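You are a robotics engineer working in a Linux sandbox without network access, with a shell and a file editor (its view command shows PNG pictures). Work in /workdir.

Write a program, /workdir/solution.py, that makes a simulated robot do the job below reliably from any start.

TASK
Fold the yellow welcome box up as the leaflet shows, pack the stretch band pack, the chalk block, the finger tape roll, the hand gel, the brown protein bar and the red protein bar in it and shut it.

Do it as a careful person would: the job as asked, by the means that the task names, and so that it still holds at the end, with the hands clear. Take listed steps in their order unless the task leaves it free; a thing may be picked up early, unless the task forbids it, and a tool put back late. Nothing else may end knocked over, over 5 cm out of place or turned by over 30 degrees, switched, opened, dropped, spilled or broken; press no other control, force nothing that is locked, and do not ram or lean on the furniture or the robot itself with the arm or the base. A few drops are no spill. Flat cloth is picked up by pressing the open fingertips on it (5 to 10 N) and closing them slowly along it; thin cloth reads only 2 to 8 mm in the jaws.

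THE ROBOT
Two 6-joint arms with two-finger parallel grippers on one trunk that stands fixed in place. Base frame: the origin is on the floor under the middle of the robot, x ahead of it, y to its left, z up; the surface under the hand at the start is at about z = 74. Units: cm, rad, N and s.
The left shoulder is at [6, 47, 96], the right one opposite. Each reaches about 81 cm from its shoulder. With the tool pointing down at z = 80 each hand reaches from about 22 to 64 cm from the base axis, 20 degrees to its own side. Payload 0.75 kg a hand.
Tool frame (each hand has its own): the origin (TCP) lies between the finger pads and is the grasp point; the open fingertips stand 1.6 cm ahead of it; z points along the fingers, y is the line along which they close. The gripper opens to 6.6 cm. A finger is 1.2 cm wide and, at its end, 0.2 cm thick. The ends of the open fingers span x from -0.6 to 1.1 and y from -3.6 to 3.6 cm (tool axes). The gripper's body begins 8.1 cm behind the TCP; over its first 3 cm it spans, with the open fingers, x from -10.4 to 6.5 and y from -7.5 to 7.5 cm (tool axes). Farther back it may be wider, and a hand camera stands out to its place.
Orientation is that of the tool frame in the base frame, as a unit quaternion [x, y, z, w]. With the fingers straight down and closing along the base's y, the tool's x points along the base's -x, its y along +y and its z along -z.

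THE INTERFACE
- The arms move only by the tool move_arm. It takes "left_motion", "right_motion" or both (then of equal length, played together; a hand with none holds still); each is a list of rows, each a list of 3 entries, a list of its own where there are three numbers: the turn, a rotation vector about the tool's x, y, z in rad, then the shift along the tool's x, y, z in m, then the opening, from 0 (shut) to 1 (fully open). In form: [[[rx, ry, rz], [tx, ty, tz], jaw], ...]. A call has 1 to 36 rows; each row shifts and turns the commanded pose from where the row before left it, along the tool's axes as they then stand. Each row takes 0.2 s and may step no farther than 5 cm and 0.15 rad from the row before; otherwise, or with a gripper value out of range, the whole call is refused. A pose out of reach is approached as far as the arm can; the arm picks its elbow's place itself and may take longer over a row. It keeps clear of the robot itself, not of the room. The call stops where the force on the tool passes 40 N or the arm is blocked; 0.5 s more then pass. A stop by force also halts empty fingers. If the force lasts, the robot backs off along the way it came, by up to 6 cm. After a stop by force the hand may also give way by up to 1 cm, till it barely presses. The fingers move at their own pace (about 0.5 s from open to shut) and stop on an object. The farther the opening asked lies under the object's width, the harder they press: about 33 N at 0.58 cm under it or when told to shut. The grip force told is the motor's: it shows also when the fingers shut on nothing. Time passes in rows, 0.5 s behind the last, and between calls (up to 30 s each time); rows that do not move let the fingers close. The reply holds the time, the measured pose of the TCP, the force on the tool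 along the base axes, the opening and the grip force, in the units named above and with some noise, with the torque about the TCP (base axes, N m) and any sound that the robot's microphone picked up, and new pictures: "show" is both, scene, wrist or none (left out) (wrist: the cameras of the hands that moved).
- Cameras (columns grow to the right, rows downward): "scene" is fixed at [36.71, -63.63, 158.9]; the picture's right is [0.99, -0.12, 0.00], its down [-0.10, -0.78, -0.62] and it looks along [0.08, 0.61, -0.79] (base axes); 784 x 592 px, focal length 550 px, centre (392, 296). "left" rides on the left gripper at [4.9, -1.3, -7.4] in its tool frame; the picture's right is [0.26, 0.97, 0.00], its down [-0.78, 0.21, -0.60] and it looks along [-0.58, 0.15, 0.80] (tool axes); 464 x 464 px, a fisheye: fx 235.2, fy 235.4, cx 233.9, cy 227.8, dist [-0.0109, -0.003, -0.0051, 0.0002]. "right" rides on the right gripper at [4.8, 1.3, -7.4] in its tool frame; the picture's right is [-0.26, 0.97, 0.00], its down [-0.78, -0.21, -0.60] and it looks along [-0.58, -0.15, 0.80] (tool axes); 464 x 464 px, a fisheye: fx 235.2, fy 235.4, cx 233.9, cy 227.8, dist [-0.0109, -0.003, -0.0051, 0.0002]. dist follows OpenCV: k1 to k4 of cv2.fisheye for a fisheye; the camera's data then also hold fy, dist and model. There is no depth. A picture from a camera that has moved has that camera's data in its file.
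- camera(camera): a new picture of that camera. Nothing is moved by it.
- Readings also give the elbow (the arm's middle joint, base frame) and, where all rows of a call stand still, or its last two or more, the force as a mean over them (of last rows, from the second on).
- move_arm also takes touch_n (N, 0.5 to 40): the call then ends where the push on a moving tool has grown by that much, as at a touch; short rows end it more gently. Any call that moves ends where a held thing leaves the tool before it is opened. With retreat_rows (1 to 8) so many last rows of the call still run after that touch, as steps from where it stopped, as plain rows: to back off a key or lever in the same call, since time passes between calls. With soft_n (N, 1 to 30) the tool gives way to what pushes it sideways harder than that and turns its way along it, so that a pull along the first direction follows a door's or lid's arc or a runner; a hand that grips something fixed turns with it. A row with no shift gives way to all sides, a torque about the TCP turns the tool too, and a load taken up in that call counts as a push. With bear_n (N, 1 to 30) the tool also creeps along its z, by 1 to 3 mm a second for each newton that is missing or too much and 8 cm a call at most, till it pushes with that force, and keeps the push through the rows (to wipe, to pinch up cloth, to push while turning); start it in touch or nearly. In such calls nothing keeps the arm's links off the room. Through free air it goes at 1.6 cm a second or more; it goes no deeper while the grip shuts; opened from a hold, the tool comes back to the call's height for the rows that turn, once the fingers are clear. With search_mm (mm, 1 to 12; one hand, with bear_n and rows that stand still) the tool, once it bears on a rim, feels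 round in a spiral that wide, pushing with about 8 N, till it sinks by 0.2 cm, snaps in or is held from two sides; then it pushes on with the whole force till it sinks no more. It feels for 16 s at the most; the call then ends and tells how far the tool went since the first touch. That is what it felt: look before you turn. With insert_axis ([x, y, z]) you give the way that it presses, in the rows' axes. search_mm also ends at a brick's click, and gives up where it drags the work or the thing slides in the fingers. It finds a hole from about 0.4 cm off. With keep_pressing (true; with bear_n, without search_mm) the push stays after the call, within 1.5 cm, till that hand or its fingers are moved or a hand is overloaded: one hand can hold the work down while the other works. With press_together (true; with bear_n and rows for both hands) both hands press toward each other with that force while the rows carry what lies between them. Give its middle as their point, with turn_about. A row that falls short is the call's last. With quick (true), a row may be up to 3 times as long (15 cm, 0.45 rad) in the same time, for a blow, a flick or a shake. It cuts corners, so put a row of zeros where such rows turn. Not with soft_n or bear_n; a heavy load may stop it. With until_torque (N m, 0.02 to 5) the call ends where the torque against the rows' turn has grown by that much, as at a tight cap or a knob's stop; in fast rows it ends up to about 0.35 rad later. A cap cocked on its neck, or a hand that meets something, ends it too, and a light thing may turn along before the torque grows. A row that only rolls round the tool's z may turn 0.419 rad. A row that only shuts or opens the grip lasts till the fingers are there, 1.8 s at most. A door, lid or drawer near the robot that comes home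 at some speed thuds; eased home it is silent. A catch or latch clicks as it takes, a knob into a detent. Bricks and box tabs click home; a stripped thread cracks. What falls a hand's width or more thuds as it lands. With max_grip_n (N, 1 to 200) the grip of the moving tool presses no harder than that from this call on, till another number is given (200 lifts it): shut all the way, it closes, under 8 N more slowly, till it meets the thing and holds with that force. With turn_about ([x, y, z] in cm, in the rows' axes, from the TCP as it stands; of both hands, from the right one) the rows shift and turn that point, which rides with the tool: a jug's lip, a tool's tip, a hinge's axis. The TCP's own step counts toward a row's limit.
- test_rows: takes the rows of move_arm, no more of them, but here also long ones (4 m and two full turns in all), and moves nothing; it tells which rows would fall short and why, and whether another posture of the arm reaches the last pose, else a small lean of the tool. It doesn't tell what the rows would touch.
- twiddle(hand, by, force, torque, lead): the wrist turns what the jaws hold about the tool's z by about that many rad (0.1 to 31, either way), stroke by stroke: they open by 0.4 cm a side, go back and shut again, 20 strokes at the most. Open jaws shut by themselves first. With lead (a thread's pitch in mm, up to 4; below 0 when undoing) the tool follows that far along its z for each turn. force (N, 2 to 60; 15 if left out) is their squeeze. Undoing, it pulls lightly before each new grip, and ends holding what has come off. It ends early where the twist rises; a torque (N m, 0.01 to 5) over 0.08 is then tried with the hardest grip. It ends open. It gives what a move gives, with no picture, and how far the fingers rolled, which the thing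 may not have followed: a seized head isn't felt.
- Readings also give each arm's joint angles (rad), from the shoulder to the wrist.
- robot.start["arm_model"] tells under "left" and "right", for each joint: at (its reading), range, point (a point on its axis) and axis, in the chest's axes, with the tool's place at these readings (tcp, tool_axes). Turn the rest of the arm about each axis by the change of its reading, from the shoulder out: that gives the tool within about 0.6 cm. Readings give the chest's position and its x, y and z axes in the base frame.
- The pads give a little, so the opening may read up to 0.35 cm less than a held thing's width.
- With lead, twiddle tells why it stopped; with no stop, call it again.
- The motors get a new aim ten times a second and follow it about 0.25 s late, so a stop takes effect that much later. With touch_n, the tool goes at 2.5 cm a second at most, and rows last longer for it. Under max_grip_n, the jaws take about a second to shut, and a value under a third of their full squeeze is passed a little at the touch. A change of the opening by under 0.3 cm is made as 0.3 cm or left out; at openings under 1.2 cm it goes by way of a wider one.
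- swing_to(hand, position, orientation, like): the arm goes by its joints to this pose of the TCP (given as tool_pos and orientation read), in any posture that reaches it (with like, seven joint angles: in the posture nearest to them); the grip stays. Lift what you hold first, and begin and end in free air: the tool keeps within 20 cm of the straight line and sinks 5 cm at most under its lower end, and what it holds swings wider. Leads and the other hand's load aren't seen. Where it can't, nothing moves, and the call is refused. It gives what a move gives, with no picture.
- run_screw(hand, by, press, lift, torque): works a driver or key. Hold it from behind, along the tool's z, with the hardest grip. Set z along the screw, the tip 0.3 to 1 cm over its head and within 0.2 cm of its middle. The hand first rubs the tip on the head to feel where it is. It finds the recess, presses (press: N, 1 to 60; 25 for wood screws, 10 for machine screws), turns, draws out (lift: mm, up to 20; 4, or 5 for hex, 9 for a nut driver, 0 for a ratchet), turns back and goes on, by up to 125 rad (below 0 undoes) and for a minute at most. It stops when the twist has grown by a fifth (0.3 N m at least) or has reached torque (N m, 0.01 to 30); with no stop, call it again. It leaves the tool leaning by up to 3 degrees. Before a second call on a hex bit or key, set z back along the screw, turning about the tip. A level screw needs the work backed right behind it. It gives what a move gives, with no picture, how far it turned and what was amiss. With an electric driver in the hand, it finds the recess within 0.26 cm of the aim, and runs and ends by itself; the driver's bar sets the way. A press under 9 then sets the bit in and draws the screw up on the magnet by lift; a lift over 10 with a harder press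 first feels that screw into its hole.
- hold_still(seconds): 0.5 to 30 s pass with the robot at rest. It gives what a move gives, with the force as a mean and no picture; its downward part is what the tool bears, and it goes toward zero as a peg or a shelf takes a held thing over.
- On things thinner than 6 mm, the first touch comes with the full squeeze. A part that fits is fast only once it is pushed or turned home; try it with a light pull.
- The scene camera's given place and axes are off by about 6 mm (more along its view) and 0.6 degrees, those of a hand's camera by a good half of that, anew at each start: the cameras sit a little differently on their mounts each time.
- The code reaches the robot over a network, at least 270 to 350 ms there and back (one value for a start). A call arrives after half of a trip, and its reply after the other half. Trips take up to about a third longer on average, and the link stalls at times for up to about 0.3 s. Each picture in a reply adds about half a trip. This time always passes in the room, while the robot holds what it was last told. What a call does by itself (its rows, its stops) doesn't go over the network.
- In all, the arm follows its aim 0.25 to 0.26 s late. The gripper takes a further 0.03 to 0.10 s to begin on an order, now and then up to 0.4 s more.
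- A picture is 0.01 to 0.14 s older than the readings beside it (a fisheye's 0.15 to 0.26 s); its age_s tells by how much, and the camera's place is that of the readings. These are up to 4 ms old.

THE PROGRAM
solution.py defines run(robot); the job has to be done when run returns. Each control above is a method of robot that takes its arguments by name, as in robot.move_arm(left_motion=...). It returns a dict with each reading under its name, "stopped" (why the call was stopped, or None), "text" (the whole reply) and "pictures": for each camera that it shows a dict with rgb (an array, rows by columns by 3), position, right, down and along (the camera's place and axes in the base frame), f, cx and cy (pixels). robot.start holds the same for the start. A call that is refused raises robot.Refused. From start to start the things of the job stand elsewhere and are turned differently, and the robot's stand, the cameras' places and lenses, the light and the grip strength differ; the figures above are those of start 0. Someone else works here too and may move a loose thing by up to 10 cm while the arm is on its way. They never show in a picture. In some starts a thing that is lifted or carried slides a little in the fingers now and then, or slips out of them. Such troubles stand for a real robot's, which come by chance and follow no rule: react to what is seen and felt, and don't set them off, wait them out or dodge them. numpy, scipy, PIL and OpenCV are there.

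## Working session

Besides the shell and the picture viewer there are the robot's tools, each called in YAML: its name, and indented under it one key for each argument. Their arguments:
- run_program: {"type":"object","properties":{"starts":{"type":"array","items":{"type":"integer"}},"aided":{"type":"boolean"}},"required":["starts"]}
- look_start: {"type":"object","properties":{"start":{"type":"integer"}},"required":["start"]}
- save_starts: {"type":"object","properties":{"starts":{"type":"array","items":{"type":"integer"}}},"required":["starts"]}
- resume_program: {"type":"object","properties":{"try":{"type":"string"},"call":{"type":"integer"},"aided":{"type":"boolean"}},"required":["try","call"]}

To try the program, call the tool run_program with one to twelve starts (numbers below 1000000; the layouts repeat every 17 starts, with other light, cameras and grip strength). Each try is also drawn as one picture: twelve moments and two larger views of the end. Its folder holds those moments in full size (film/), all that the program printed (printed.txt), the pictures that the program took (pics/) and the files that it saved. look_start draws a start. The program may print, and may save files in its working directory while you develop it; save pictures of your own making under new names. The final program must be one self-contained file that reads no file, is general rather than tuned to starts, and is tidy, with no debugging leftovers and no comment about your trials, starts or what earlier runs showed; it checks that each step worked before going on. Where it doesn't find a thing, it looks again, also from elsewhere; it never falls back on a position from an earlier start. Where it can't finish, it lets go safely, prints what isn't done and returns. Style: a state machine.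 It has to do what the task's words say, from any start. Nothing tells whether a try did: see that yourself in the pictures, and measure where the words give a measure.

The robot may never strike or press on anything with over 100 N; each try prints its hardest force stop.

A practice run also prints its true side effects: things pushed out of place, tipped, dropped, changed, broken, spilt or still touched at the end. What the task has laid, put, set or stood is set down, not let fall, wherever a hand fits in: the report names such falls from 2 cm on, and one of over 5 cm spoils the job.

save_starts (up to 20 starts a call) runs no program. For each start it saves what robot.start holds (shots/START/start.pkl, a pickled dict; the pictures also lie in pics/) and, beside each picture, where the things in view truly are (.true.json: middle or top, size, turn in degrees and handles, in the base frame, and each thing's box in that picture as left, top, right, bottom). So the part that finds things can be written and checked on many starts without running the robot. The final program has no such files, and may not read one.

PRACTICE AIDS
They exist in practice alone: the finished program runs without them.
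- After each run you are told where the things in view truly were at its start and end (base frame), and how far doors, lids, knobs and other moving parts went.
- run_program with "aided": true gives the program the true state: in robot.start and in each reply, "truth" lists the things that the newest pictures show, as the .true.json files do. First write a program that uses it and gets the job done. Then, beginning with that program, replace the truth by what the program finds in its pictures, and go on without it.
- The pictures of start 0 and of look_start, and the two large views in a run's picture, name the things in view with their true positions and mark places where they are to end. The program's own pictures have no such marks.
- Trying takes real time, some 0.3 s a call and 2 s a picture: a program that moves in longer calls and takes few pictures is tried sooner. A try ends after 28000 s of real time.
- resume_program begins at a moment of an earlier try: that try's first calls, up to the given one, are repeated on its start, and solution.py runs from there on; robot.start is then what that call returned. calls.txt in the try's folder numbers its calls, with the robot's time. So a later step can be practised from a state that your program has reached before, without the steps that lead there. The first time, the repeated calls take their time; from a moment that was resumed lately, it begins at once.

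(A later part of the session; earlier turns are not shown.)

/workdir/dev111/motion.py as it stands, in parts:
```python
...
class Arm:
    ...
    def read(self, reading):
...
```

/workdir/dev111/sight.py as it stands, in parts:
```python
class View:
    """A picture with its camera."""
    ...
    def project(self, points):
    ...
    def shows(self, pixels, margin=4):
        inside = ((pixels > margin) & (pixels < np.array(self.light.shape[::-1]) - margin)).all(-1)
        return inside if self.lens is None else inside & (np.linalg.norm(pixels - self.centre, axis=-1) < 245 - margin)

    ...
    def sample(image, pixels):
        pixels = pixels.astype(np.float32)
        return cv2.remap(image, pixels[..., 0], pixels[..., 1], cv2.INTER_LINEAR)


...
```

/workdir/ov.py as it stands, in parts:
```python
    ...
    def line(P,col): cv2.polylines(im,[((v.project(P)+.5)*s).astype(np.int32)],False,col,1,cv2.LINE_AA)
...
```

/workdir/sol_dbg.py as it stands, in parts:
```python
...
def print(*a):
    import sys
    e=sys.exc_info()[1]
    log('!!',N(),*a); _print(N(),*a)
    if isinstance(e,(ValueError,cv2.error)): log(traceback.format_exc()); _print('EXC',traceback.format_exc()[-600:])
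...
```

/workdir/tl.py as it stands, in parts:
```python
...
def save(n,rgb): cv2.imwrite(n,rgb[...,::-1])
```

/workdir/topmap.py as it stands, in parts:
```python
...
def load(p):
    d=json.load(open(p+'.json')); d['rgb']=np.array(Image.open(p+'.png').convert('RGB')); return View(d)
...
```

```bash
cd /workdir && sed -n 300,600p dev/hands.py; cat dev/job.py
```

```text
        holding = Pose(load=self.holder.load)
        bracing = Pose(load=holding.load + np.r_[hinge.out * THRUST * 0.3, 0, 0, 0])
        self.move({arm: [pose(0, 0, 0.5, 3), pose(0, 0, 0.5, DIG), pose(0, THRUST, 0, DIG)],
                   self.holder: [holding] * 3 + [bracing]}, step=0.7)
        self.go(arm, *[pose(angle, THRUST) for angle in np.linspace(4, peak, 5)], step=1.2)
        self.move({arm: [pose(22, THRUST / 2), pose(12, 0, 1.2)], self.holder: [holding]}, step=0.8)
        return felt

    def sweep_poses(self, arm, name, peak, along, tilt, lean, flip, count):
        """Poses in which the outer finger's pad gets under a flap's raised edge and takes it over to a peak angle."""
        hinge, rest = Hinge(self.box, name), self.box.folds[name]
        R, outer = hinge.tool(arm, -tilt, lean, flip)
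        flush = 88 - tilt
        first = min(hinge.width * np.sin(np.radians(min(rest, 90))), 1.7)
        poses = []
        for angle in np.linspace(rest, peak, count):
            depth = max(first, np.interp(angle, (30, flush), (0.0, 1.7)))
            tip = hinge.point(along, hinge.width, angle, CARD / 2) - hinge.radial(max(angle, flush)) * depth
            push = hinge.radial(angle + 90) * hinge.torque(angle, rest) / (hinge.width - depth * (angle > flush))
            thrust = -hinge.radial(angle) * np.interp(angle, (30, 60), (4, 0)) - UP * 3 * (tip[2] < TABLE + 0.3)
            poses.append(touching(R, tip, FULL_OPENING, outer, push + thrust))
        return [Pose(R, poses[0].p + hinge.out * 1.2, FULL_OPENING, poses[0].load * [0, 0, 1, 0, 0, 0])] + poses

    def fold_flap(self, arm, name, alongs, panel, peak, hold=31, press=0, dwell=0, slant=10):
        """Fold a flap about its level hinge to a peak angle, from which it springs back part of the way.

        The front wall is started at its rim, where two creases share the bend."""
        flat = bool(self.box.folds[name] < 20)
        if flat:
            self.note_folds(dict.fromkeys(ROLLED if name == 'front' else [name], 0.0))
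        hinge = Hinge(self.box, name)
        first_hinge, first_peak = (Hinge(self.box, 'rim'), 43) if name == 'front' else (Hinge(self.box, name), 36)

        def poses(*option, count):
            return self.sweep_poses(arm, name, peak, *option, count)

        def all_poses(*option, count):
            first, *rest = poses(*option, count=count)
            return [first] + [self.edge_pose(arm, first_hinge, *option, first_peak)] * flat + rest

        def dislike(along, tilt, lean, flip):
            return alongs.index(along) / 10 + abs(tilt - slant) / 20 + lean / 100 - flip / 10

        def unease(point, along, *_):
            edge, lift = hinge.point(along, hinge.width, 0), hinge.torque(90, 0) / hinge.width
            centre = ((point * hold - edge * lift) / (hold - lift) - self.box.p) @ self.box.R
            tipping = (PANELS[panel].normals @ centre[:2] - PANELS[panel].offsets).max()
            return abs((point - edge) @ hinge.axis) / 12 + max(0, tipping + 0.7)
        option = self.set_to_work(arm, product(alongs, (slant, 15), range(0, 46, 5), (1, -1)), all_poses, carried_by(name),
                                  dislike, panel, unease, hold)
        felt = np.zeros(3)
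        if flat:
            first_hinge = Hinge(self.box, 'rim' if name == 'front' else name)
            felt = self.start_flap(arm, first_hinge, option, first_peak)
            self.note_folds({name: np.degrees(0.9 / hinge.width)} | ({'inner': 18} if name == 'front' else {}))
        way = [pose._replace(p=pose.p + felt) for pose in poses(*option, count=15)]
        self.go(arm, way[0], step=1.5)
        arm.relieve(17)
        self.go(arm, *way[1:], step=0.8)
        if press:
            self.go(arm, Pose(load=arm.load * (1 + press / np.linalg.norm(arm.load[:3]))))
        if dwell:
            self.rig.wait(dwell)
        self.note_folds({name: max(self.box.folds[name], rest_after(peak))})
        self.go(arm, *[raised(pose, 0.3) for pose in poses(*option, count=5)[:0:-1]], step=1.5)
        self.lift(arm)

    def ear_poses(self, name, angles, z, flip):
        """Poses in which the jaws hold an ear by its top edge as it goes round its upright hinge."""
        hinge = Hinge(self.box.folded({PANELS[name].parent: 88}), name)
        return [with_tip_at(tool_axes(z, y=hinge.radial(angle + 90) * flip), 0.0, 0, hinge.point(0, 3.6, angle) + UP * 1.1)
                for angle in angles]

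    def turn_ear(self, arm, name, peak):
        rest = self.box.folds[name]
        away = Hinge(self.box, name).middle - arm.kin.shoulder

        def poses(lean, flip, count):
            way = self.ear_poses(name, np.linspace(rest, peak, count), leaning(away, lean), flip)
            return [way[0]._replace(jaw=4.5)] + way
        lean, flip = self.set_to_work(arm, product(range(0, 16, 5), (-1, 1)), poses, carried_by(PANELS[name].parent),
                                      lambda lean, flip: lean / 12, 'base',
                                      lambda point, *_: np.linalg.norm(point - self.box.p) / 20, 28)
        way = poses(lean, flip, count=13)
        self.go(arm, way[0], step=2)
        self.grip_card(arm, way[1], name)
        self.go(arm, *way[2:], step=1.0)
        self.rig.wait(10)
        self.note_folds({name: rest_after(peak)})
        back = self.ear_poses(name, np.linspace(peak, rest_after(peak), 6), leaning(away, lean), flip)
        self.go(arm, *back, back[-1]._replace(jaw=3.0), rest=2, step=1.5, max_grip_n=200)
        self.lift(arm)

    def grip_card(self, arm, pose, name):
        self.go(arm, pose, rest=3, max_grip_n=20)
        if not 0.1 < arm.opening < 0.8:
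            raise Setback(f'the jaws miss the {name}')

    def roll_pose(self, arm, along, lean, total, thrust):
        """The inner finger stands the front wall up and rolls the inner wall over, the outer one behind the wall.

        It pushes close to the rim, so that the first of the rim's two creases takes its share of the bend."""
        front, rest = Hinge(self.box, 'front'), self.box.folds['front']
        wall = min(total, 90)
        box = self.box.folded({'front': wall, 'rim': min(total - wall, 90), 'inner': max(total - wall - 90, 0)})
        hinge, angle = Hinge(box, 'inner'), box.folds['inner']
        R, outer = front.tool(arm, -np.interp(total, (120, 175), (32, 0)), lean)
        radius = np.interp(total, (50, 85, 130, 205, 243), (3.7, 0.3, 0.9, 0.9, 3.7))
        point, push = hinge.point(along, radius, angle, CARD / 2), hinge.radial(angle + 90)
        tip = tip_against(R, -outer, point, push, hinge.radial(angle), np.interp(total, (50, 80), (1.6, 0)))
        span = (front.middle - tip) @ front.out + np.interp(total, (170, 215), (1.3, 0.25))
        force = (-front.out * thrust * np.interp(total, (min(rest, 85), 91, 115), (0, 0.4, 1))
                 - UP * np.interp(total, (100, 130, 180, 205, 243), (0, 5, 10.5, 11.5, 8)))
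        return with_tip_at(R, np.clip(span, 0, FULL_OPENING), -outer, tip, force)

    def stand_up_poses(self, arm, along, lean):
        """Poses in which the outer finger stands up a front wall that has been rolled once and has sprung open."""
        front, poses = Hinge(self.box, 'front'), []
        for angle, tilt, jaw in ((32, 45, 6.6), (50, 45, 6.6), (65, 40, 6.6), (80, 30, 6.0), (91, 25, 4.9), (91, 12, 4.7)):
            R, outer = front.tool(arm, -tilt, lean)
            poses.append(with_tip_at(R, jaw, outer, front.point(along, 4.3, angle, 0.3), front.radial(angle + 90) * 3 * (angle > 50)))
        return poses

    def roll_front(self, arm):
        """Roll the front wall over the ears till its tabs catch in their slots.

        A first, firm stroke gives the rim its set. That pushes the ears in, so the hand eases off before it goes on."""
        def poses(along, lean, count):
            if self.box.folds['inner'] > 45:
                return self.stand_up_poses(arm, along, lean)
            return ([self.roll_pose(arm, along, lean, total, 5) for total in np.linspace(self.box.folds['front'] - 8, 180, count)]
                    + [self.roll_pose(arm, along, lean, *how) for how in ((160, 0), (140, -1), (155, 0.4), (170, 0.4), (185, 0.4))])
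        option = self.set_to_work(arm, product((0, -2, 2), range(0, 21, 5)), poses, carried_by('front'),
                                  lambda along, lean: abs(along) / 10 + lean / 100, 'base',
                                  lambda point, along, _: np.abs((point - self.box(along, 0)) @ self.box.R) @ [1 / 8, 1 / 25, 0], 31)
        first, *way = poses(*option, count=20)
        self.go(arm, first)
        self.go(arm, *way, *[self.roll_pose(arm, *option, total, 0.4) for total in (197, 208)], step=0.9)
        if arm.held_up > 1.3:
            raise Setback('the inner wall does not go down')
        self.lift(self.other(arm))
        self.rig.go(arm, *[self.roll_pose(arm, *option, total, 0) for total in (217, 225, 234, 243)], step=0.9)
        self.clamp_front(arm)

    def clamp_front(self, arm):
        """With the jaws astride the front wall: squeeze the inner wall upright, and let it slip down in an ever lighter grip."""
        hinge = Hinge(self.box, 'front')
        self.note_folds(ROLLED_UP)
        for _ in range(8):
            arm.rebase()
            tip = arm.p + arm.R[:, 2] * 1.6
            p = arm.p + hinge.out * ((hinge.middle - tip) @ hinge.out - 0.33) + UP * (TABLE + 1.3 - tip[2])
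            self.rig.go(arm, Pose(p=p, jaw=arm.opening + 0.35 * (arm.jaw == 0), load=np.r_[-UP * 12, 0, 0, 0]), rest=2, step=0.4)
            arm.rebase()
            self.rig.go(arm, Pose(jaw=0.0), rest=6, max_grip_n=200)
            if arm.opening < 1.0:
                break
        arm.rebase()
        for grip, push in ((15, 20), (9, 15), (6, 12)):
            self.rig.go(arm, Pose(load=np.r_[-UP * push, 0, 0, 0]), rest=4, max_grip_n=grip)
        self.rig.go(arm, Pose(), Pose(jaw=FULL_OPENING), rest=1, max_grip_n=200)
        self.lift(arm)

    def clamp_again(self, arm):
        self.straddle_front(arm, self.box, 2.0)
        self.clamp_front(arm)

    def rim_pose(self, arm, force=0.0):
        """The pose in which the shut fingertips lie across the rim of the front wall."""
        away = 2 * level(self.box(0, 8) - arm.kin.shoulder) - self.box.R[:, 1] * np.sign(arm.kin.shoulder[1])
        R = tool_axes(leaning(away, 5), x=-away)
        return with_tip_at(R, 0.0, 0, self.box(0, 8.1, 5.85), leaning(away, 2.5) * force)

    def press_rim(self, arm):
        """Press on the rim, so that the tabs go home."""
        self.travel(arm, above(self.rim_pose(arm), self.box))
        self.confirm(arm)
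        pose = self.rim_pose(arm)
        self.go(arm, raised(pose, 1.2))
        self.rig.settle(arm)
        self.rig.go(arm, pose, self.rim_pose(arm, 22), step=0.5, rest=3)
        self.rig.go(arm, pose, raised(pose, 3))
        self.lift(arm)

    def pinch_poses(self, arm, angles, along, lean):
        """Poses in which the jaws hold the tuck flap as the lid and back wall rise by these angles."""
        poses = []
        for angle in angles:
            lid = min(angle * 0.6, 17)
            box = self.box.folded({'back': angle - lid * 0.75, 'lid': lid})
            R, _ = Hinge(box.folded({'back': 0}), 'lid').tool(arm, angle + box.folds['tuck'] - 90, lean)
            poses.append(with_tip_at(R, 0.0, 0, Hinge(box, 'tuck').point(along, 2.6, box.folds['tuck'])))
        return poses

    def lid_poses(self, arm, states):
        """Poses in which the shut fingers push on the lid's outside, for back wall and lid angles and depths from its edge."""
        away = level(level(self.box(0, -10) - arm.kin.shoulder) + self.box.R[:, 1])
        poses = []
        for back, lid, depth in states:
            R = tool_axes(leaning(away, np.interp(back + lid, (40, 120), (35, 46))), x=-away)
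            hinge = Hinge(self.box.folded({'back': back}), 'lid')
            point, push = hinge.point(0, hinge.width - depth, lid, CARD / 2), hinge.radial(lid + 90)
            tips = [tip_against(R, finger, point, push, hinge.radial(lid), depth) for finger in (-1, 1)]
            poses.append(with_tip_at(R, 0.0, 0, min(tips, key=lambda tip: tip @ push), push))
        return poses

    def behind(self, pose, distance):
        return Pose(pose.R, pose.p - self.box.R[:, 1] * distance, pose.jaw)

    def raise_back(self, arm):
        """Lift the lid by its tuck flap till a finger fits under it, then push it on till the back wall stands."""
        def pinch(along, lean, count):
            way = self.pinch_poses(arm, np.linspace(0, 64, count), along, lean)
            return [way[0]._replace(jaw=5.0)] + way
        option = self.set_to_work(arm, product((0, 3), range(0, 31, 10)), pinch, carried_by('back'),
                                  lambda along, lean: along / 10 + lean / 100, 'base',
                                  lambda point, *_: np.linalg.norm(point - self.box(0, 3)) / 8, 16,
                                  self.box.folded({'back': 90, 'lid': 22}))
        if self.box.folds['back'] < 12:
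            way = pinch(*option, count=9)
            self.go(arm, way[0]._replace(p=way[0].p - way[0].R[:, 2] * 4), way[0], step=2)
            self.grip_card(arm, way[1], 'tuck flap')
            self.go(arm, *way[2:], step=1.5)
            self.go(arm, *way[8:3:-1], way[4]._replace(jaw=5.0), rest=2, max_grip_n=200)
            self.note_folds({'back': 18, 'lid': 0})
            self.lift(arm)
        way = self.lid_poses(arm, [(10, 0, 1), (20, 2, 1.5), (30, 5, 2.5), (45, 8, 3.5), (60, 10, 6), (75, 12, 8), (88, 13, 8), (90, 17, 8)])
        self.travel(arm, self.behind(way[0], 6))
        self.go(arm, *way, step=1.5)
        self.rig.wait(3)
        self.note_folds({'back': 45, 'lid': 0})
        self.go(arm, *way[:1:-1], self.behind(way[2], 7), step=2.5)

    def brace_pose(self, end, height):
        """The pose in which the open fingertips touch the front (1) or back (-1) wall from outside."""
        outward = self.box.R[:, 1] * end
        R = tool_axes(leaning(-outward, 47), x=outward)
        return Pose(R, self.box(0, end * 8.8, height) - R @ np.array([-0.1, 0, 1.6]), FULL_OPENING)

    def corner_pose(self, lid, tuck, push=0.0, hover=0.0):
        """The pose in which one fingertip lies on the lid and the other on the tuck flap, astride their crease."""
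        hinge = Hinge(self.box.folded({'back': 90, 'lid': lid}), 'tuck')
        upper, lower = hinge.point(0, -2.6, 0, CARD / 2 + hover), hinge.point(0, 2.6, tuck, CARD / 2)
        R = tool_axes(np.cross(unit(upper - lower), hinge.axis), x=-self.box.R[:, 0])
        force = hinge.radial(tuck + 90) * push + hinge.up * (hover < 0.5)
        return Pose(R, (upper + lower) / 2 - R @ lowest_corner(R), np.linalg.norm(upper - lower), np.r_[force, 0, 0, 0])

    def tuck_lid_in(self, front, rear):
        """One hand brings the lid over; the other takes it by its corner and leads the tuck flap in behind the front wall."""
        self.travel(front, self.behind(raised(self.brace_pose(1, 3.2), 6), -2))
        self.confirm(front)
        brace = self.brace_pose(1, 3.2)
        self.go(front, self.behind(brace, -1), self.behind(brace, -0.1), step=1.5)
        low = min(self.box.folds['back'] - 10, 28)
        way = self.lid_poses(rear, [(low, 0, 2.5), (45, 8, 3.5), (60, 18, 5), (75, 28, 6), (86, 38, 7), (90, 48, 7), (90, 55, 8), (90, 61, 8)])
        self.travel(rear, self.behind(way[0], 6))
        self.note_folds({'back': 90, 'lid': 61})
        self.go(rear, *way, step=1.5)
        tuck = self.box.folds['tuck']
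        corner = self.corner_pose(62, tuck, hover=0.8)
        self.go(front, self.behind(raised(brace, 3), -5), self.behind(raised(corner, 3), -9), self.behind(raised(corner, 3), -2))
        self.go(front, corner, self.corner_pose(65, tuck + 4, 0.5, 0.3), step=1)
        brace = self.brace_pose(-1, 1.5)
        self.go(rear, self.behind(raised(way[-1], 2), 6), self.behind(raised(brace, 5), 5), self.behind(brace, 2))
        self.go(rear, brace, step=0.7)
        states = [(66, 90, 2.5), (67, 112, 5), (73, 112, 5), (79, 112, 5), (81, 85, 0)]
        way = [self.corner_pose(*state) for state in states]
        self.go(front, *way, self.behind(raised(way[-1], 1), -2), self.behind(raised(way[-1], 5), -3), step=0.6)
        self.note_folds({'back': 88, 'lid': 83, 'tuck': 90})
        self.go(rear, self.behind(brace, 3), self.behind(raised(brace, 9), 7))

    def press_lid(self, arm):
        """Press the lid down with one finger till the other one rests on the front wall; tells whether it got there."""
        def pose(force=0.0):
            return touching(tool_axes(-UP, x=-self.box.R[:, 0]), self.box(0, 6.7, 5.8), 3.0, force=-UP * force)
        self.travel(arm, above(pose(), self.box))
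        self.go(arm, raised(pose(), 2.6))
        self.go(arm, pose(), pose(8), step=0.6, rest=2)
        down = arm.held_up < 0.9
        self.note_folds({'back': 88, 'lid': 92})
        self.lift(arm)
        return down


SIDES_PLACE, FRONT_PLACE, PACKING_PLACE = (42.5, -5, -18), (40.3, -4.8, 11), (41, 3.5, 0)
FAR_WING_PLACE, NEAR_WING_PLACE = (42, 7, -3), (43.5, 7.6, 3.5)
EAR_ORDER = ('far back ear', 'near back ear', 'far front ear', 'near front ear')
TRIES, SETBACKS = 5, 25


class Job:
    """The state machine: each state does one step, checks it, and gives the state that follows."""

    def __init__(self, robot):
        self.robot = robot
        self.hands = Packer(robot)
        self.left, self.right = self.hands.left, self.hands.right
        self.state = self.find_blank
        self.peaks = {'far side': 153, 'near side': 153, 'front': 100, 'tuck': 112, 'far wing': 155, 'near wing': 156}
        self.calibrated = self.locked = False
        self.unsure = None

    @property
    def folds(self):
        return self.hands.box.folds

    def run(self):
        in_a_row = in_all = 0
        while self.state:
            try:
                if in_a_row:
                    self.recover()
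                self.state, in_a_row = self.state(), 0
            except (Setback, self.robot.Refused, ValueError, cv2.error) as trouble:
                in_a_row, in_all = in_a_row + 1, in_all + 1
                print(f'{self.state.__name__}: {trouble}')
                if in_a_row >= TRIES or in_all == SETBACKS:
                    self.state = None if self.state == self.give_up else self.give_up
                    in_a_row = TRIES - 2

    def let_go(self):
        hands = self.hands
        if hands.set_down:
            hands.rig.go(self.left, Pose(jaw=0.0), rest=3)
            hands.put_down(self.left)
        for arm in sorted(hands.rig.arms, key=lambda arm: arm is hands.holder):
            if arm.jaw < 1 and arm.opening > 0.1:
                hands.rig.go(arm, Pose(jaw=3.0), rest=2, max_grip_n=200)
            hands.lift(arm)

    def recover(self):
        """Get both hands clear and look afresh."""
        self.let_go()
        self.hands.overviews.clear()
        self.hands.placed = None
        if self.calibrated and self.state != self.give_up:
            self.hands.survey(*(self.unsure or (self.left, 0, 2)))

    def find_blank(self):
        hands = self.hands
        view = View(self.robot.camera(camera='scene')['pictures']['scene'])
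        found = search_box(view, flat_box(40, -8, 0), 27, 180)
        box, agreement, _ = fit_outline(view, found, (2, 2, 0.3, 0.01, 0.01, 0.15), (12, 9, 7, 5, 4, 4))
        if agreement < 0.45:
            hands.park(self.left)
            hands.park(self.right)
            raise Setback('the blank is not to be seen')
        hands.box = flat_box(*box.p[:2], box.yaw)
        return self.calibrate

    def calibrate(self):
        try:
            self.hands.calibrate()
        except Setback:
            self.find_blank()
            raise
        self.calibrated = True
        return self.crease_sides

    def crease(self, arm, name, alongs, panel, wanted, seen_from, **how):
        """Fold a flap and see that it stays folded far enough; if not, the next try takes it farther."""
        self.unsure = (arm, *seen_from, [name])
        self.hands.fold_flap(arm, name, alongs, panel, self.peaks[name], **how)
        self.hands.survey(*self.unsure)
        if self.folds[name] < wanted:
            self.peaks[name] += min((wanted + 3 - self.folds[name]) * 1.3, 8) * (self.folds[name] > wanted - 25)
            raise Setback(f'the {name} springs back too far')
        self.unsure = None

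    def crease_sides(self):
        for name, arm, u in (('far side', self.right, 4), ('near side', self.left, -4)):
            if self.folds[name] < 79:
                self.hands.place(SIDES_PLACE)
                self.crease(arm, name, [3, 5, 0], 'base', 79, (u, 0), press=6, dwell=10)
                return self.crease_sides
        return self.turn_ears

    def turn_ears(self):
        for name in EAR_ORDER:
            if self.folds[name] < 80:
                arm = self.right if 'back' in name else self.left
                self.hands.place(FRONT_PLACE)
                self.unsure = (arm, 0, 0, [name])
                self.hands.turn_ear(arm, name, 150)
                self.hands.locate(self.hands.view(arm), [name])
                if self.folds[name] < 80:
                    raise Setback(f'the {name} is not turned in')
                self.unsure = None
                return self.turn_ears
        return self.raise_front

    def raise_front(self):
        self.hands.place(FRONT_PLACE)
        self.crease(self.left, 'front', [0, 2, -2], 'base', 25, (0, 8), slant=20)
        return self.roll_front

    def roll_front(self):
        if self.folds['front'] < 25:
            return self.raise_front
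        if self.folds['front'] < 80:
            self.unsure = (self.left, 0, 6, ['front'], [dict(self.folds), ROLLED_UP, SPRUNG_OPEN, HALF_ROLLED])
            if not self.hands.lies_near(FRONT_PLACE, 3.5):
                self.hands.place(FRONT_PLACE)
            self.hands.roll_front(self.left)
            self.hands.survey(*self.unsure)
            if self.folds['front'] < 80:
                raise Setback('the front wall springs open again')
        return self.lock_front

    def lock_front(self):
        """The tabs click home in their slots; till they have, the rim is pressed and the wall squeezed."""
        hands = self.hands
        if self.folds['front'] < 80:
            return self.roll_front
        hands.note_folds(ROLLED_UP)
        for step in (hands.press_rim, hands.clamp_again, hands.press_rim):
            if hands.rig.clicks < 2:
                step(self.left)
        if hands.rig.clicks < 2:
            raise Setback('the front wall is not locked')
        self.locked, self.unsure = True, None
        return self.crease_lid_flaps

    def crease_lid_flaps(self):
        for name, alongs, wanted, seen_from, hold, dwell in (('tuck', [3, 5, 1], 55, (0, -26), 32, 3),
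                                                             ('far wing', [-1.8, 0], 88, (3, -22), 28, 10),
                                                             ('near wing', [1.8, 0], 88, (-3, -22), 28, 10)):
            if self.folds[name] < wanted:
                self.hands.place(NEAR_WING_PLACE if name == 'near wing' else FAR_WING_PLACE)
                self.crease(self.right, name, alongs, 'lid', wanted, seen_from, hold=hold, dwell=dwell)
                return self.crease_lid_flaps
        return self.raise_back

    def raise_back(self):
        hands = self.hands
        if self.folds['back'] < 12:
            hands.place(PACKING_PLACE)
        self.unsure = (self.left, 0, 0, ['back'])
        hands.raise_back(self.right)
        hands.park(self.right)
        hands.survey(*self.unsure)
        if self.folds['back'] < 25:
            raise Setback('the back wall does not stay up')
        self.unsure = None
        return self.pack

    def pack(self):
        hands = self.hands
        for thing in THINGS:
            if thing not in hands.packed:
                lying, views = hands.seek(self.left, thing)
                if hands.make_room(self.left, thing, lying, PACKING_PLACE):
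                    lying, views = hands.seek(self.left, thing)
                hands.carry(self.left, thing, lying, views)
                if not hands.is_packed(self.left, thing):
                    raise Setback(f'the {thing.name} does not lie at its place in the box')
                hands.packed.append(thing)
                return self.pack
        return self.shut_lid

    def shut_lid(self):
        hands = self.hands
        self.unsure = (self.left, 0, 3, ['back', 'lid', 'back', 'lid'])
        if self.folds['lid'] < 5:
            hands.survey(self.left, 0, 2, ['back'])
        if self.folds['back'] + self.folds['lid'] < 160:
            hands.place(PACKING_PLACE)
            hands.tuck_lid_in(self.left, self.right)
        down = hands.press_lid(self.left)
        hands.rig.wait(5)
        hands.survey(*self.unsure)
        if not down or self.folds['back'] + self.folds['lid'] < 175:
            raise Setback('the lid does not stay shut')
        return self.finish

    def finish(self):
        self.hands.park(self.left)
        self.hands.park(self.right)
        print('The box is folded, packed and shut.')

    def give_up(self):
        missing = [thing.name for thing in THINGS if thing not in self.hands.packed]
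        print('Not done:', '; '.join(['the box is not folded up'] * (not self.locked)
                                     + [f'the {name} is not packed' for name in missing] + ['the lid is not shut']))
        self.hands.park(self.left)
        self.hands.park(self.right)


def run(robot):
    Job(robot).run()
```

look_start:
  start: 6

```text
time_s: 0.0
left_tool_pos: [28.85, 1.91, 104.68]
left_orientation: [0.002, 1.0, 0.01, -0.005]
left_wrist_force: [0.2, 0.4, 0.9]
left_torque: [0.0, 0.02, 0.01]
left_opening: 6.6
left_gripper_force: 0.2
left_joint angles: [1.101, 0.604, 0.0, 0.721, 0.002, 1.841, 1.098]
left_elbow: [15.91, 27.4, 117.3]
right_tool_pos: [38.19, -38.58, 100.39]
right_orientation: [-0.001, 1.0, -0.003, -0.009]
right_wrist_force: [0.1, 0.4, -0.6]
right_torque: [-0.02, 0.02, 0.0]
right_opening: 6.6
right_gripper_force: 0.1
right_joint angles: [0.257, -0.058, 0.0, 1.827, 0.0, 1.389, 0.253]
right_elbow: [10.1, -45.92, 126.31]
chest position: [0.02, 0.02, 96.0]
chest axes: [[1.0, 0.0, 0.0], [0.0, 1.0, 0.0], [0.0, 0.0, 1.0]]
pictures: runs/115_start6/pics/000_scene.png, runs/115_start6/pics/000_right.png, runs/115_start6/pics/000_left.png
```

```bash
cd /workdir && ls; ls shots | head -50; cat feas6.py; cat dev/dbg.py
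```

```text
__pycache__
an1.py
an10.py
an11.py
an2.py
an3.py
an4.py
an5.py
an6.py
an7.py
an8.py
an9.py
crop.py
dev
dev111
dry.py
ev.pkl
ev.py
evvar.py
f.txt
feas6.py
feas7.py
fin.sh
fmap.py
it0.py
lg.py
lib.py
mk.sh
mkset.py
mont.py
n.txt
o0.txt
o1.txt
off.py
ov.py
pics
pk.sh
pn.py
rect.py
rl.sh
runs
sets
sh.sh
shots
sol_dbg.py
solution.py
solution_111.py
st.sh
start0
t1.py
t10.py
t11.py
t12.py
t2.py
t3.py
t4.py
t5.py
t6.py
t7.py
t8.py
t9.py
t_cal.py
t_cal2.py
t_fp.py
t_pick.py
t_see.py
tl.py
topmap.py
v
vl.py
0
1
10
11
12
13
14
15
16
2
3
4
5
6
7
8
9
import pickle,sys,time,numpy as np
exec(open('sol_dbg.py').read())
class Dummy:
    start={}
    class Refused(Exception): pass
S2=np.sqrt(2)
def tab(p): p=np.asarray(p); return np.stack([(p[...,0]-p[...,1])/S2+5,(p[...,0]+p[...,1])/S2-4],-1)
def rob(X,Y): return ((X-5+Y+4)/S2,(Y+4-X+5)/S2)
def rect(P,x0,x1,y0,y1): return np.hypot(np.maximum(x0-P[:,0],P[:,0]-x1).clip(0),np.maximum(y0-P[:,1],P[:,1]-y1).clip(0))
def clear(box):
    pts=np.vstack([EDGES[n][0]@R.T+t for n,(R,t) in box.frames.items()]); P=tab(pts)
    d=min(rect(P,34.7,38.3,38.9,65).min(),rect(P,42.6,48.4,43.3,60).min(),rect(P,50,63,38.3,62).min())
    d=min(d,(67.2+0.208*(P[:,1]+13.9)-P[:,0]).min())
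    hi=pts[pts[:,2]>76]
    if len(hi): d=min(d,hi[:,0].min()-18)
    return d
class Result(Exception): pass
def stw(self, arm, options, poses, skip, dislike, panel, unease, force, later=None):
    other=self.other(arm); corners=PANELS[panel].outline
    spots=product(*[np.linspace(low+1.9,high-1.9,6) for low,high in zip(corners.min(0),corners.max(0))])
    points=[p for p in (self.box(*s,CARD) for s in spots) if tab(p)[0]>27 and apart(p,other.kin.shoulder)<71]
    if not points: raise Result(-9,None)
    works=candidates(arm,options,lambda *o:poses(*o,count=6),self.box,skip=skip,far=99)
    def ok(w):
        b=balls(arm,w.poses)[:,TIP_BALLS:].reshape(-1,4); P=tab(b[:,:3])
        return (67.2+0.208*(P[:,1]+13.9)-2-(P[:,0]+b[:,3]-0.5*(b[:,2]-TABLE))).min()>0
    works=sorted((w for w in works if w.spare>0),key=lambda w:dislike(*w.option)-min(w.spare,ENOUGH))
    good=[]
    for w in works:
        tips=[p.p+p.R@lowest_corner(p.R,y*p.jaw/2) for p in w.poses[:1] for y in(-1,1)]; tip=min(tips,key=lambda t:t[2])
        if (tip[2]>TABLE+1 or tab(tip)[0]>26.5) and w.followable and ok(w): good.append(w)
        if len(good)==8: break
    if not good: raise Result(-8,None)
    un={(w.option,k):unease(p,*w.option) for w in good for k,p in enumerate(points)}
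    likely=sorted(range(len(points)),key=lambda k:min(un[w.option,k] for w in good)+max(0,apart(points[k],other.kin.shoulder)-67)/3)[:12]
    holds=candidates(other,product(likely,(10,22,34,40,46),range(-90,91,30),(-15,0,15)),lambda k,l,r,b:[self.pressing(other,points[k],l,r,b,force)],later or self.box,far=99)
    def cost(*v):
        o,(k,lean,roll,bank)=v[:-4],v[-4:]
        return dislike(*o)+un[o,k]+lean/200+0.5*(lean>40)+abs(roll)/500+abs(bank)/100
    try: v=_choose(cost,good,holds)
    except Setback: raise Result(-7,None)
    a=[w for w in good if list(w.option)==v[:-4]][0]; b=[w for w in holds if list(w.option)==v[-4:]][0]
    sp=min(a.spare,b.spare,gap_between(a.body,b.body)-1.5)
    raise Result(min(sp,ENOUGH)-cost(*v),(round(sp,1),v[:-4],np.round((points[v[-4]]-self.box.p)@self.box.R)[:2].tolist(),v[-3:]))
Hands.set_to_work=stw
STEPS={'fs':('crease_sides',lambda h,a:h.fold_flap(a,'far side',[3,5,0,-3],'base',153)),
 'ns':('crease_sides2',lambda h,a:h.fold_flap(a,'near side',[3,5,0,-3],'base',153)),
 'fbe':('turn_ears',lambda h,a:h.turn_ear(a,'far back ear',150)),'nbe':('turn_ears2',lambda h,a:h.turn_ear(a,'near back ear',150)),
 'ffe':('turn_ears3',lambda h,a:h.turn_ear(a,'far front ear',150)),'nfe':('turn_ears4',lambda h,a:h.turn_ear(a,'near front ear',150)),
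 'front':('raise_front',lambda h,a:h.fold_flap(a,'front',[0,2,-2],'base',100,slant=20)),'roll':('roll_front',lambda h,a:h.roll_front(a)),
 'tuck':('crease_lid_flaps',lambda h,a:h.fold_flap(a,'tuck',[3,5,1,-3],'lid',112,hold=32)),
 'fw':('crease_lid_flaps2',lambda h,a:h.fold_flap(a,'far wing',[-1.8,0],'lid',155,hold=28)),
 'nw':('crease_lid_flaps3',lambda h,a:h.fold_flap(a,'near wing',[1.8,0],'lid',156,hold=28)),
 'back':('raise_back',lambda h,a:h.raise_back(a))}
def one(step,arm,place):
    h=resume(Dummy(),'110_start156',STEPS[step][0]).hands; h.box=flat_box(*place,h.box.folds)
    try: STEPS[step][1](h,getattr(h,arm))
    except Result as r: return r.args
if __name__=='__main__':
  for spec in sys.argv[1:]:
    step,arm=spec.split(':'); folds=resume(Dummy(),'110_start156',STEPS[step][0]).hands.box.folds; out=[]; t0=time.time()
    lidstep=step in('tuck','fw','nw')
    for yaw in ((-150,-135,-120,-90,-60,-45,-30,-15,0) if lidstep else (-60,-45,-30,-15,0,15)):
      for X in range(30,66 if lidstep else 49,3):
        for Y in range(6,35,3):
            place=(*rob(X,Y),yaw); box=flat_box(*place,folds)
            if clear(box)<1.0 or tab(box(0,-6))[0]<31: continue
            c=box(0,-22 if lidstep else 0)
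            if apart(c,np.array([6,47,0]))>76 or c[0]<28: continue
            r=one(step,arm,place); out.append((round(r[0],2),(X,Y),np.round(place,1).tolist(),r[1]))
    out.sort(key=lambda o:-o[0]); pickle.dump(out,open(f'v/feas_{step}_{arm}.pkl','wb'))
    _print(spec,len(out),sum(o[0]>-5 for o in out),'%.0fs'%(time.time()-t0))
    for o in out[:5]: _print('   ',*o,flush=True)

import pickle, copy, traceback, time
np.set_printoptions(precision=2, suppress=True, linewidth=200)
LOG=[]; TRUTH={}; MARKS={}; BASE=[0]; DBG={}; OUT=[]; COUNT=[0]
_print=print
def log(*a,end='\n'): OUT.append(' '.join(str(np.round(x,2) if isinstance(x,float) else x) for x in a)+end)
def print(*a):
    import sys
    e=sys.exc_info()[1]
    log('!!',N(),*a); _print(N(),*a)
    if isinstance(e,(ValueError,cv2.error)): log(traceback.format_exc()); _print('EXC',traceback.format_exc()[-600:])
def short(n): return n.replace('yellow welcome box','').strip().replace('right ','near ').replace('left ','far ').replace('wall top','rim').replace(' wall','').replace('lid flap','tuck').replace('lid ','')
def N(): return '#%d'%(BASE[0]+COUNT[0])
class Counted:
    def __init__(s,r): s.r=r; s.start=r.start; s.Refused=r.Refused
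    def __getattr__(s,k):
        f=getattr(s.r,k)
        def call(**kw):
            if SHOW[0] and k=='move_arm': kw['show']='scene' if SHOW[0]=='scene' and 'show' not in kw else 'both'
            COUNT[0]+=1; reply=f(**kw)
            if 'truth' in reply: TRUTH.update({short(t['name']):t for t in reply['truth']})
            return reply
        return call
SHOW=[False]; JOB=[None]
_take=Rig.take
def _t(self,reply):
    r=_take(self,reply); h=JOB[0].hands
    LOG.append(dict(reply,n=BASE[0]+COUNT[0],box=(h.box.R,h.box.p,dict(h.box.folds)),aim={a.name:a.aim for a in self.arms},cal={a.name:(a.offset,a.camera_shift,a.camera_turn,a.table_tint) for a in self.arms}))
    if reply['stopped']: print('STOP',reply['stopped'][:130])
    for l in reply['text'].split('\n'):
        if 'heard' in l: log(N(),l[-110:])
        if 'out of reach' in l: print(l[-110:])
    return r
Rig.take=_t
_move=Rig.move
def _m(self,ways,**o):
    r=_move(self,ways,**o)
    who=[f.name for f in traceback.extract_stack() if f.name not in('_m','go','move','<module>')][-1]
    if who not in('travel','picture','lift','settle','hover','_tr'):
        log(N(),who,*['%s d %s F %s op %.2f'%(a.name[0],a.p-a.aim[1],np.round(a.force),a.opening) for a in ways],tru() if SHOW[0] else '')
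    return r
Rig.move=_m
def tru():
    t={short(t['name']):t for t in JOB[0].hands.rig.reply.get('truth',[])}; b=t.get('')
    return 'T %s %s'%(b and '%.1f %.1f %.0f/%d'%(*b['centre'][:2],(b['yaw']+360)%360-180,b['tilt']),' '.join('%s=%.0f'%(''.join(w[0] for w in k.split()) if ' ' in k else k,v['now']) for k,v in sorted(t.items()) if 'now' in v and abs(v['now'])>0.7))
_fit=fit_outline
def fit_outline(*a,**k):
    r=_fit(*a,**k); DBG.setdefault('q',[]).append(round(r[1],2)); return r
_locate=Hands.locate
def _l(s,view,folds=(),shapes=({},)):
    DBG['q']=[]
    try: return _locate(s,view,folds,shapes)
    finally: b=s.box; log(N(),'  V',b.p[:2],'%.1f'%b.yaw,'q',*DBG['q'],{k:round(b.folds[k]) for k in list(folds)+['inner']*(len(shapes)>1)},tru())
Hands.locate=_l
_lsq=least_squares
def least_squares(*a,**k):
    r=_lsq(*a,**k); DBG['cal']=r.cost; return r
_cal=Hands.calibrate
def _c(s):
    DBG['q']=[]
    try: _cal(s)
    finally: log(N(),'cal',DBG.get('cal'),*DBG['q'],s.box.p,s.box.yaw,tru())
Hands.calibrate=_c
_choose=choose
def choose(dislike,*groups):
    t0=time.process_time(); v=_choose(dislike,*groups); k=0; sp=[]
    for g in groups:
        n=len(g[0].option); sp+=[c.spare for c in g if list(c.option)==v[k:k+n]][:1]; k+=n
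    who=traceback.extract_stack()[-2].name
    if who not in('view_down',): log(N(),'  choose',who,v,np.array(sp),'%.1fs'%(time.process_time()-t0))
    return v
def _show(tag,thing,r):
    t=TRUTH.get(thing.name)
    log(N(),'  '+tag,thing.name[:6],r and (np.round(r.p,1).tolist(),round(r.heading),round(float(r.misfit),1)),'T',t and (t['centre'],t['yaw'],t.get('tilt')))
_again=Packer.seen_again
def _li(s,view,thing,lying,misfit):
    r=_again(s,view,thing,lying,misfit); _show('I',thing,r); return r
Packer.seen_again=_li
_range=Packer.range_on
def _ra(s,arm,thing,rough):
    r=_range(s,arm,thing,rough); _show('S',thing,r[0]); return r
Packer.range_on=_ra
_isp=Packer.is_packed
def _ip(s,arm,thing):
    r=_isp(s,arm,thing); t=TRUTH.get(thing.name); b=TRUTH.get('')
    if t and b: log(N(),'  P',thing.name[:6],r,'off',np.round((np.array(t['centre'])-b['centre'])@spin(UP,b['yaw']+180)-[*thing.slot[:2],0],1),'yaw',(t['yaw']-b['yaw'])%180,'tilt',t.get('tilt'))
    return r
Packer.is_packed=_ip
DROPS={}
_travel=Hands.travel
def _tr(s,arm,pose):
    who=traceback.extract_stack()[-2].name
    if who=='carry' and s.set_down and DROPS.get(s.set_down[0].name[:3]):
        v=DROPS[s.set_down[0].name[:3]].pop(0); rows=arm.rows
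        def cut(way,step,turn):
            out=[]
            for p in way:
                (R0,p0)=arm.aim; n=1+int(np.linalg.norm(p.p-p0)/1.0); w=rotvec(R0.T@p.R)
                for t in np.arange(1,n+1)/n:
                    q=Pose(R0@rot(w*t),p0+(p.p-p0)*t,0.0)
                    if q.p[2]>TABLE+9.5 and ((q.p-s.box.p)@s.box.R)[1]<v:
                        out+=rows([q],step,turn); arm.jaw=6.6; return out+rows([Pose(p=q.p+unit(p.p-p0)*1.5)],step,turn)+rows([Pose()],step,turn)
                out+=rows([p],step,turn)
            return out
        arm.rows=cut
        try: _travel(s,arm,pose)
        except Setback: pass
        finally: del arm.rows
        raise Setback('DROPPED at v=%.1f'%v)
    return _travel(s,arm,pose)
Hands.travel=_tr
def mark(job,name):
    h=job.hands; k=name; i=1
    while k in MARKS: i+=1; k='%s%d'%(name,i)
    MARKS[k]=copy.deepcopy(dict(call=BASE[0]+COUNT[0],truth=TRUTH,box=(h.box.R,h.box.p,dict(h.box.folds)),holder=h.holder and h.holder.name,clicks=h.rig.clicks,
        ease=h.ease,placed=h.placed,packed=[t.name for t in h.packed],state=name,job={k:v for k,v in job.__dict__.items() if k not in('robot','hands','left','right','state','unsure')},
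        arms=[({k:v for k,v in a.__dict__.items() if k!='kin'},a.kin.__dict__) for a in h.rig.arms]))
    log('== MARK',k,N(),'t=%.0f'%h.rig.reply.get('time_s',0))
def restore(robot,m):
    job=object.__new__(Job); h=job.hands=object.__new__(Packer); g=h.rig=object.__new__(Rig); job.robot=g.robot=robot; g.reply=robot.start; arms=[]
    for d,k in m['arms']:
        a=object.__new__(Arm); a.__dict__.update(d); a.kin=object.__new__(Kinematics); a.kin.__dict__.update(k); arms.append(a)
    g.arms=tuple(arms); g.left,g.right=h.left,h.right=job.left,job.right=arms; h.box=Box(*m['box']); TRUTH.update(m['truth']); BASE[0]=m['call']
    h.holder=m['holder'] and getattr(h,m['holder']); g.clicks=m['clicks']; h.ease=m['ease']; h.placed=m.get('placed'); h.packed=[t for t in THINGS if t.name in m['packed']]; h.overviews={}; h.set_down=None; h.first_places={}; h.last_held={}
    job.__dict__.update(m['job']); job.unsure=None; job.peaks.setdefault('front',100); job.state=getattr(job,{'crease_rim':'raise_front'}.get(m['state'],m['state'])); JOB[0]=job
    return job
def resume(robot,run,name): return restore(robot,pickle.load(open('/workdir/runs/%s/marks.pkl'%run,'rb'))[name])
def _wrap(name):
    f=getattr(Job,name)
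    def g(self):
        if self.state.__name__==name:
            mark(self,name); SHOW[0]=name in SHOW_IN
            if name==STOP_AT: return None
        return f(self)
    g.__name__=name; setattr(Job,name,g)
for _n in [n for n,f in Job.__dict__.items() if callable(f) and n not in('__init__','run','let_go','recover','crease') and f.__code__.co_argcount==1]: _wrap(_n)
RESUME=None; STOP_AT=None; SHOW_IN=(); SCRIPT=None
def run(robot):
    robot=Counted(robot)
    try:
        if RESUME: job=resume(robot,*RESUME)
        else:
            TRUTH.update({short(t['name']):t for t in robot.start.get('truth',[])}); job=JOB[0]=Job(robot)
        SCRIPT(job) if SCRIPT else job.run()
    finally:
        pickle.dump([robot.start]+LOG,open('log.pkl','wb')); pickle.dump(MARKS,open('marks.pkl','wb')); open('dbg.txt','w').write(''.join(OUT))
```

View /workdir/runs/115_start6/pics/000_scene.png

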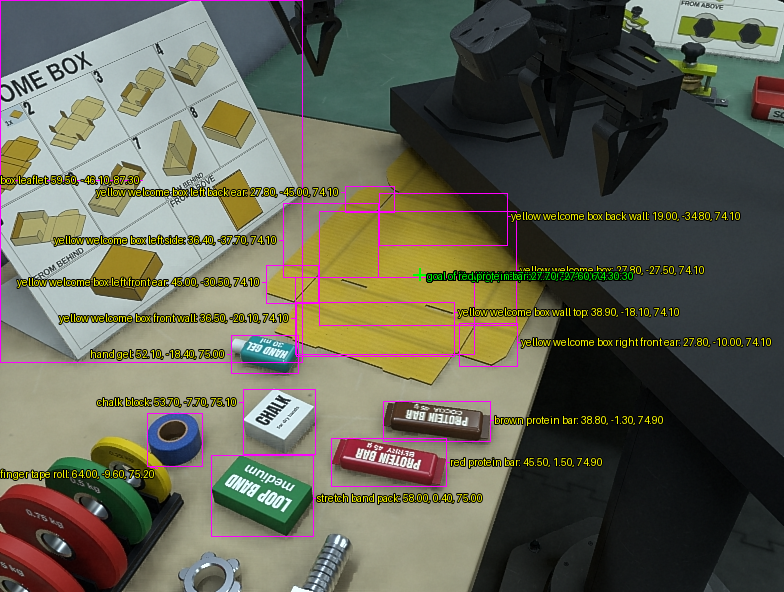

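```bash
cd /workdir && cat topmap.py; ls runs | tail -8; python3 - <<'E'
import json
t=json.load(open('shots/6/000_scene.true.json')) if __import__('os').path.exists('shots/6/000_scene.true.json') else None
import glob
print(glob.glob('shots/6/*'),glob.glob('shots/6/*/*'))
E
```

```text
import sys,pickle,json,numpy as np,cv2
from PIL import Image
exec(open('dev/motion.py').read()+open('dev/box.py').read()+open('dev/sight.py').read())
def load(p):
    d=json.load(open(p+'.json')); d['rgb']=np.array(Image.open(p+'.png').convert('RGB')); return View(d)
def top(v,x0=-10,x1=95,y0=-80,y1=50,k=6):
    X,Y=np.meshgrid(np.arange(x1,x0,-1/k),np.arange(y1,y0,-1/k),indexing='ij')
    P=np.stack([X,Y,np.full_like(X,74)],-1); px=v.project(P)
    im=v.sample(v.rgb,px)*v.shows(px,0)[...,None]; im=np.ascontiguousarray(im.astype(np.uint8))
    for x in range(x0,x1,10): cv2.line(im,(0,int((x1-x)*k)),(im.shape[1],int((x1-x)*k)),(255,0,255),1); cv2.putText(im,str(x),(2,int((x1-x)*k)-2),0,0.4,(255,255,0),1)
    for y in range(y0,y1,10): cv2.line(im,(int((y1-y)*k),0),(int((y1-y)*k),im.shape[0]),(255,0,255),1); cv2.putText(im,str(y),(int((y1-y)*k)+2,10),0,0.4,(255,255,0),1)
    return im
if __name__=='__main__':
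    Image.fromarray(np.hstack([top(load(p)) for p in sys.argv[1:]])).save('v/a.png')
111_start176
111_start177
111_start178
111_start179
112_start6
113_start6
114_start6
115_start6
['shots/6/start.pkl', 'shots/6/pics'] ['shots/6/pics/000_scene.png', 'shots/6/pics/000_left.json', 'shots/6/pics/000_left.png', 'shots/6/pics/000_scene.json', 'shots/6/pics/000_scene.true.json', 'shots/6/pics/000_right.true.json', 'shots/6/pics/000_right.png', 'shots/6/pics/000_left.true.json', 'shots/6/pics/000_right.json']
```

```bash
cd /workdir && ls runs/112_start6/pics runs/113_start6/pics runs/114_start6/pics | grep png | tr '\n' ' '; cat dev/x7.py; cat runs/115_start6/pics/000_scene.json; python3 - <<'E'
import json
for t in json.load(open('shots/6/pics/000_scene.true.json')):
    if 'now' not in t: print(t)
E
```

```text
000_left.png 000_right.png 000_scene.png 000_left.png 000_right.png 000_scene.png 002_left.png 002_scene.png 004_left.png 004_scene.png 007_right.png 007_scene.png 009_right.png 009_scene.png 000_left.png 000_right.png 000_scene.png 002_right.png 004_right.png 007_right.png 010_left.png 012_left.png def SCRIPT(job):
    h=job.hands; r=job.robot
    for arm,pts in ((h.right,((30,-45,98),(28,-66,98),(50,-22,98))),(h.left,((45,10,98),(55,30,98)))):
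        for p in pts:
            p=np.array(p,float); R=tool_axes(leaning(p-arm.kin.shoulder,20),x=-level(p-arm.kin.shoulder))
            h.rig.swing(arm,R,p); h.rig.go(arm,Pose(R,p,6.6),show='wrist')
{"position": [65.71, 47.44, 136.72], "right": [-0.9109, 0.4126, 0.0], "down": [0.2546, 0.5621, -0.7869], "along": [-0.3247, -0.7168, -0.6171], "f": 787.2, "cx": 392.0, "cy": 296.0, "age_s": 0.084}time_s
things
```

```bash
cd /workdir && cat > top2.py <<'E'
import sys,json,numpy as np,cv2
from PIL import Image
exec(open('dev/motion.py').read()+open('dev/box.py').read()+open('dev/sight.py').read())
def load(p):
    d=json.load(open(p+'.json')); d['rgb']=np.array(Image.open(p+'.png').convert('RGB')); return View(d)
x0,x1,y0,y1,k=0,100,-110,50,7
X,Y=np.meshgrid(np.arange(x1,x0,-1/k),np.arange(y1,y0,-1/k),indexing='ij'); P=np.stack([X,Y,np.full_like(X,74)],-1)
im=np.zeros(X.shape+(3,),np.uint8); best=np.full(X.shape,1e9)
for p in sys.argv[1:]:
    v=load(p); px=v.project(P); d=np.linalg.norm(P-v.eye,axis=-1)+1e6*~v.shows(px,2)
    a=v.sample(v.rgb,px); m=(d<best)&(d<1e5); im[m]=a[m]; best=np.where(m,d,best)
for x in range(x0,x1,10): cv2.line(im,(0,int((x1-x)*k)),(im.shape[1],int((x1-x)*k)),(255,0,255),1); cv2.putText(im,str(x),(2,int((x1-x)*k)-2),0,0.4,(255,255,0),1)
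for y in range(y0,y1,10): cv2.line(im,(int((y1-y)*k),0),(int((y1-y)*k),im.shape[0]),(255,0,255),1); cv2.putText(im,str(y),(int((y1-y)*k)+2,10),0,0.4,(255,255,0),1)
for s in (47,-47):
    for r in (60,70): cv2.circle(im,(int((y1-s)*k),int((x1-6)*k)),r*k,(0,255,255),1)
Image.fromarray(im).save('v/a.png')
E
python3 top2.py runs/114_start6/pics/{002_right,004_right,007_right,010_left,012_left} runs/113_start6/pics/{007_right,009_right}; python3 -c "
import json
for t in json.load(open('/workdir/shots/6/pics/000_scene.true.json'))['things']:
    if 'now' not in t: print({k:v for k,v in t.items() if k!='box'})"
```

```text
{'name': 'yellow welcome box', 'centre': [27.8, -27.5, 74.1], 'size': [21.3, 17.3, 0.3], 'yaw': 130.0, 'tilt': 0, 'foot_top_z': [74.0, 74.3]}
{'name': 'stretch band pack', 'centre': [58.0, 0.4, 75.0], 'size': [8.2, 4.6, 2.1], 'yaw': -52.0, 'tilt': 0, 'foot_top_z': [74.0, 76.1]}
{'name': 'yellow welcome box inside', 'top': [27.7, -27.6, 74.3], 'size': [18.6, 13.6], 'yaw': 130.0}
{'name': 'chalk block', 'centre': [53.7, -7.7, 75.1], 'size': [5.2, 5.2, 2.3], 'yaw': -145.0, 'tilt': 0, 'foot_top_z': [74.0, 76.3]}
{'name': 'finger tape roll', 'centre': [64.0, -9.6, 75.2], 'size': [4.9, 4.9, 2.4], 'yaw': -128.0, 'tilt': 0, 'foot_top_z': [74.0, 76.4]}
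{'name': 'hand gel', 'centre': [52.1, -18.4, 75.0], 'size': [7.4, 3.4, 2.0], 'yaw': -43.0, 'tilt': 0, 'foot_top_z': [74.0, 76.0]}
{'name': 'brown protein bar', 'centre': [38.8, -1.3, 74.9], 'size': [10.8, 3.2, 1.8], 'yaw': -34.0, 'tilt': 0, 'foot_top_z': [74.0, 75.8]}
{'name': 'red protein bar', 'centre': [45.5, 1.5, 74.9], 'size': [10.8, 3.2, 1.8], 'yaw': -38.0, 'tilt': 0, 'foot_top_z': [74.0, 75.8]}
{'name': 'box leaflet', 'centre': [59.5, -46.1, 87.3], 'size': [42.0, 19.3, 26.5], 'yaw': -146.0, 'tilt': 0, 'foot_top_z': [74.0, 100.5]}
```

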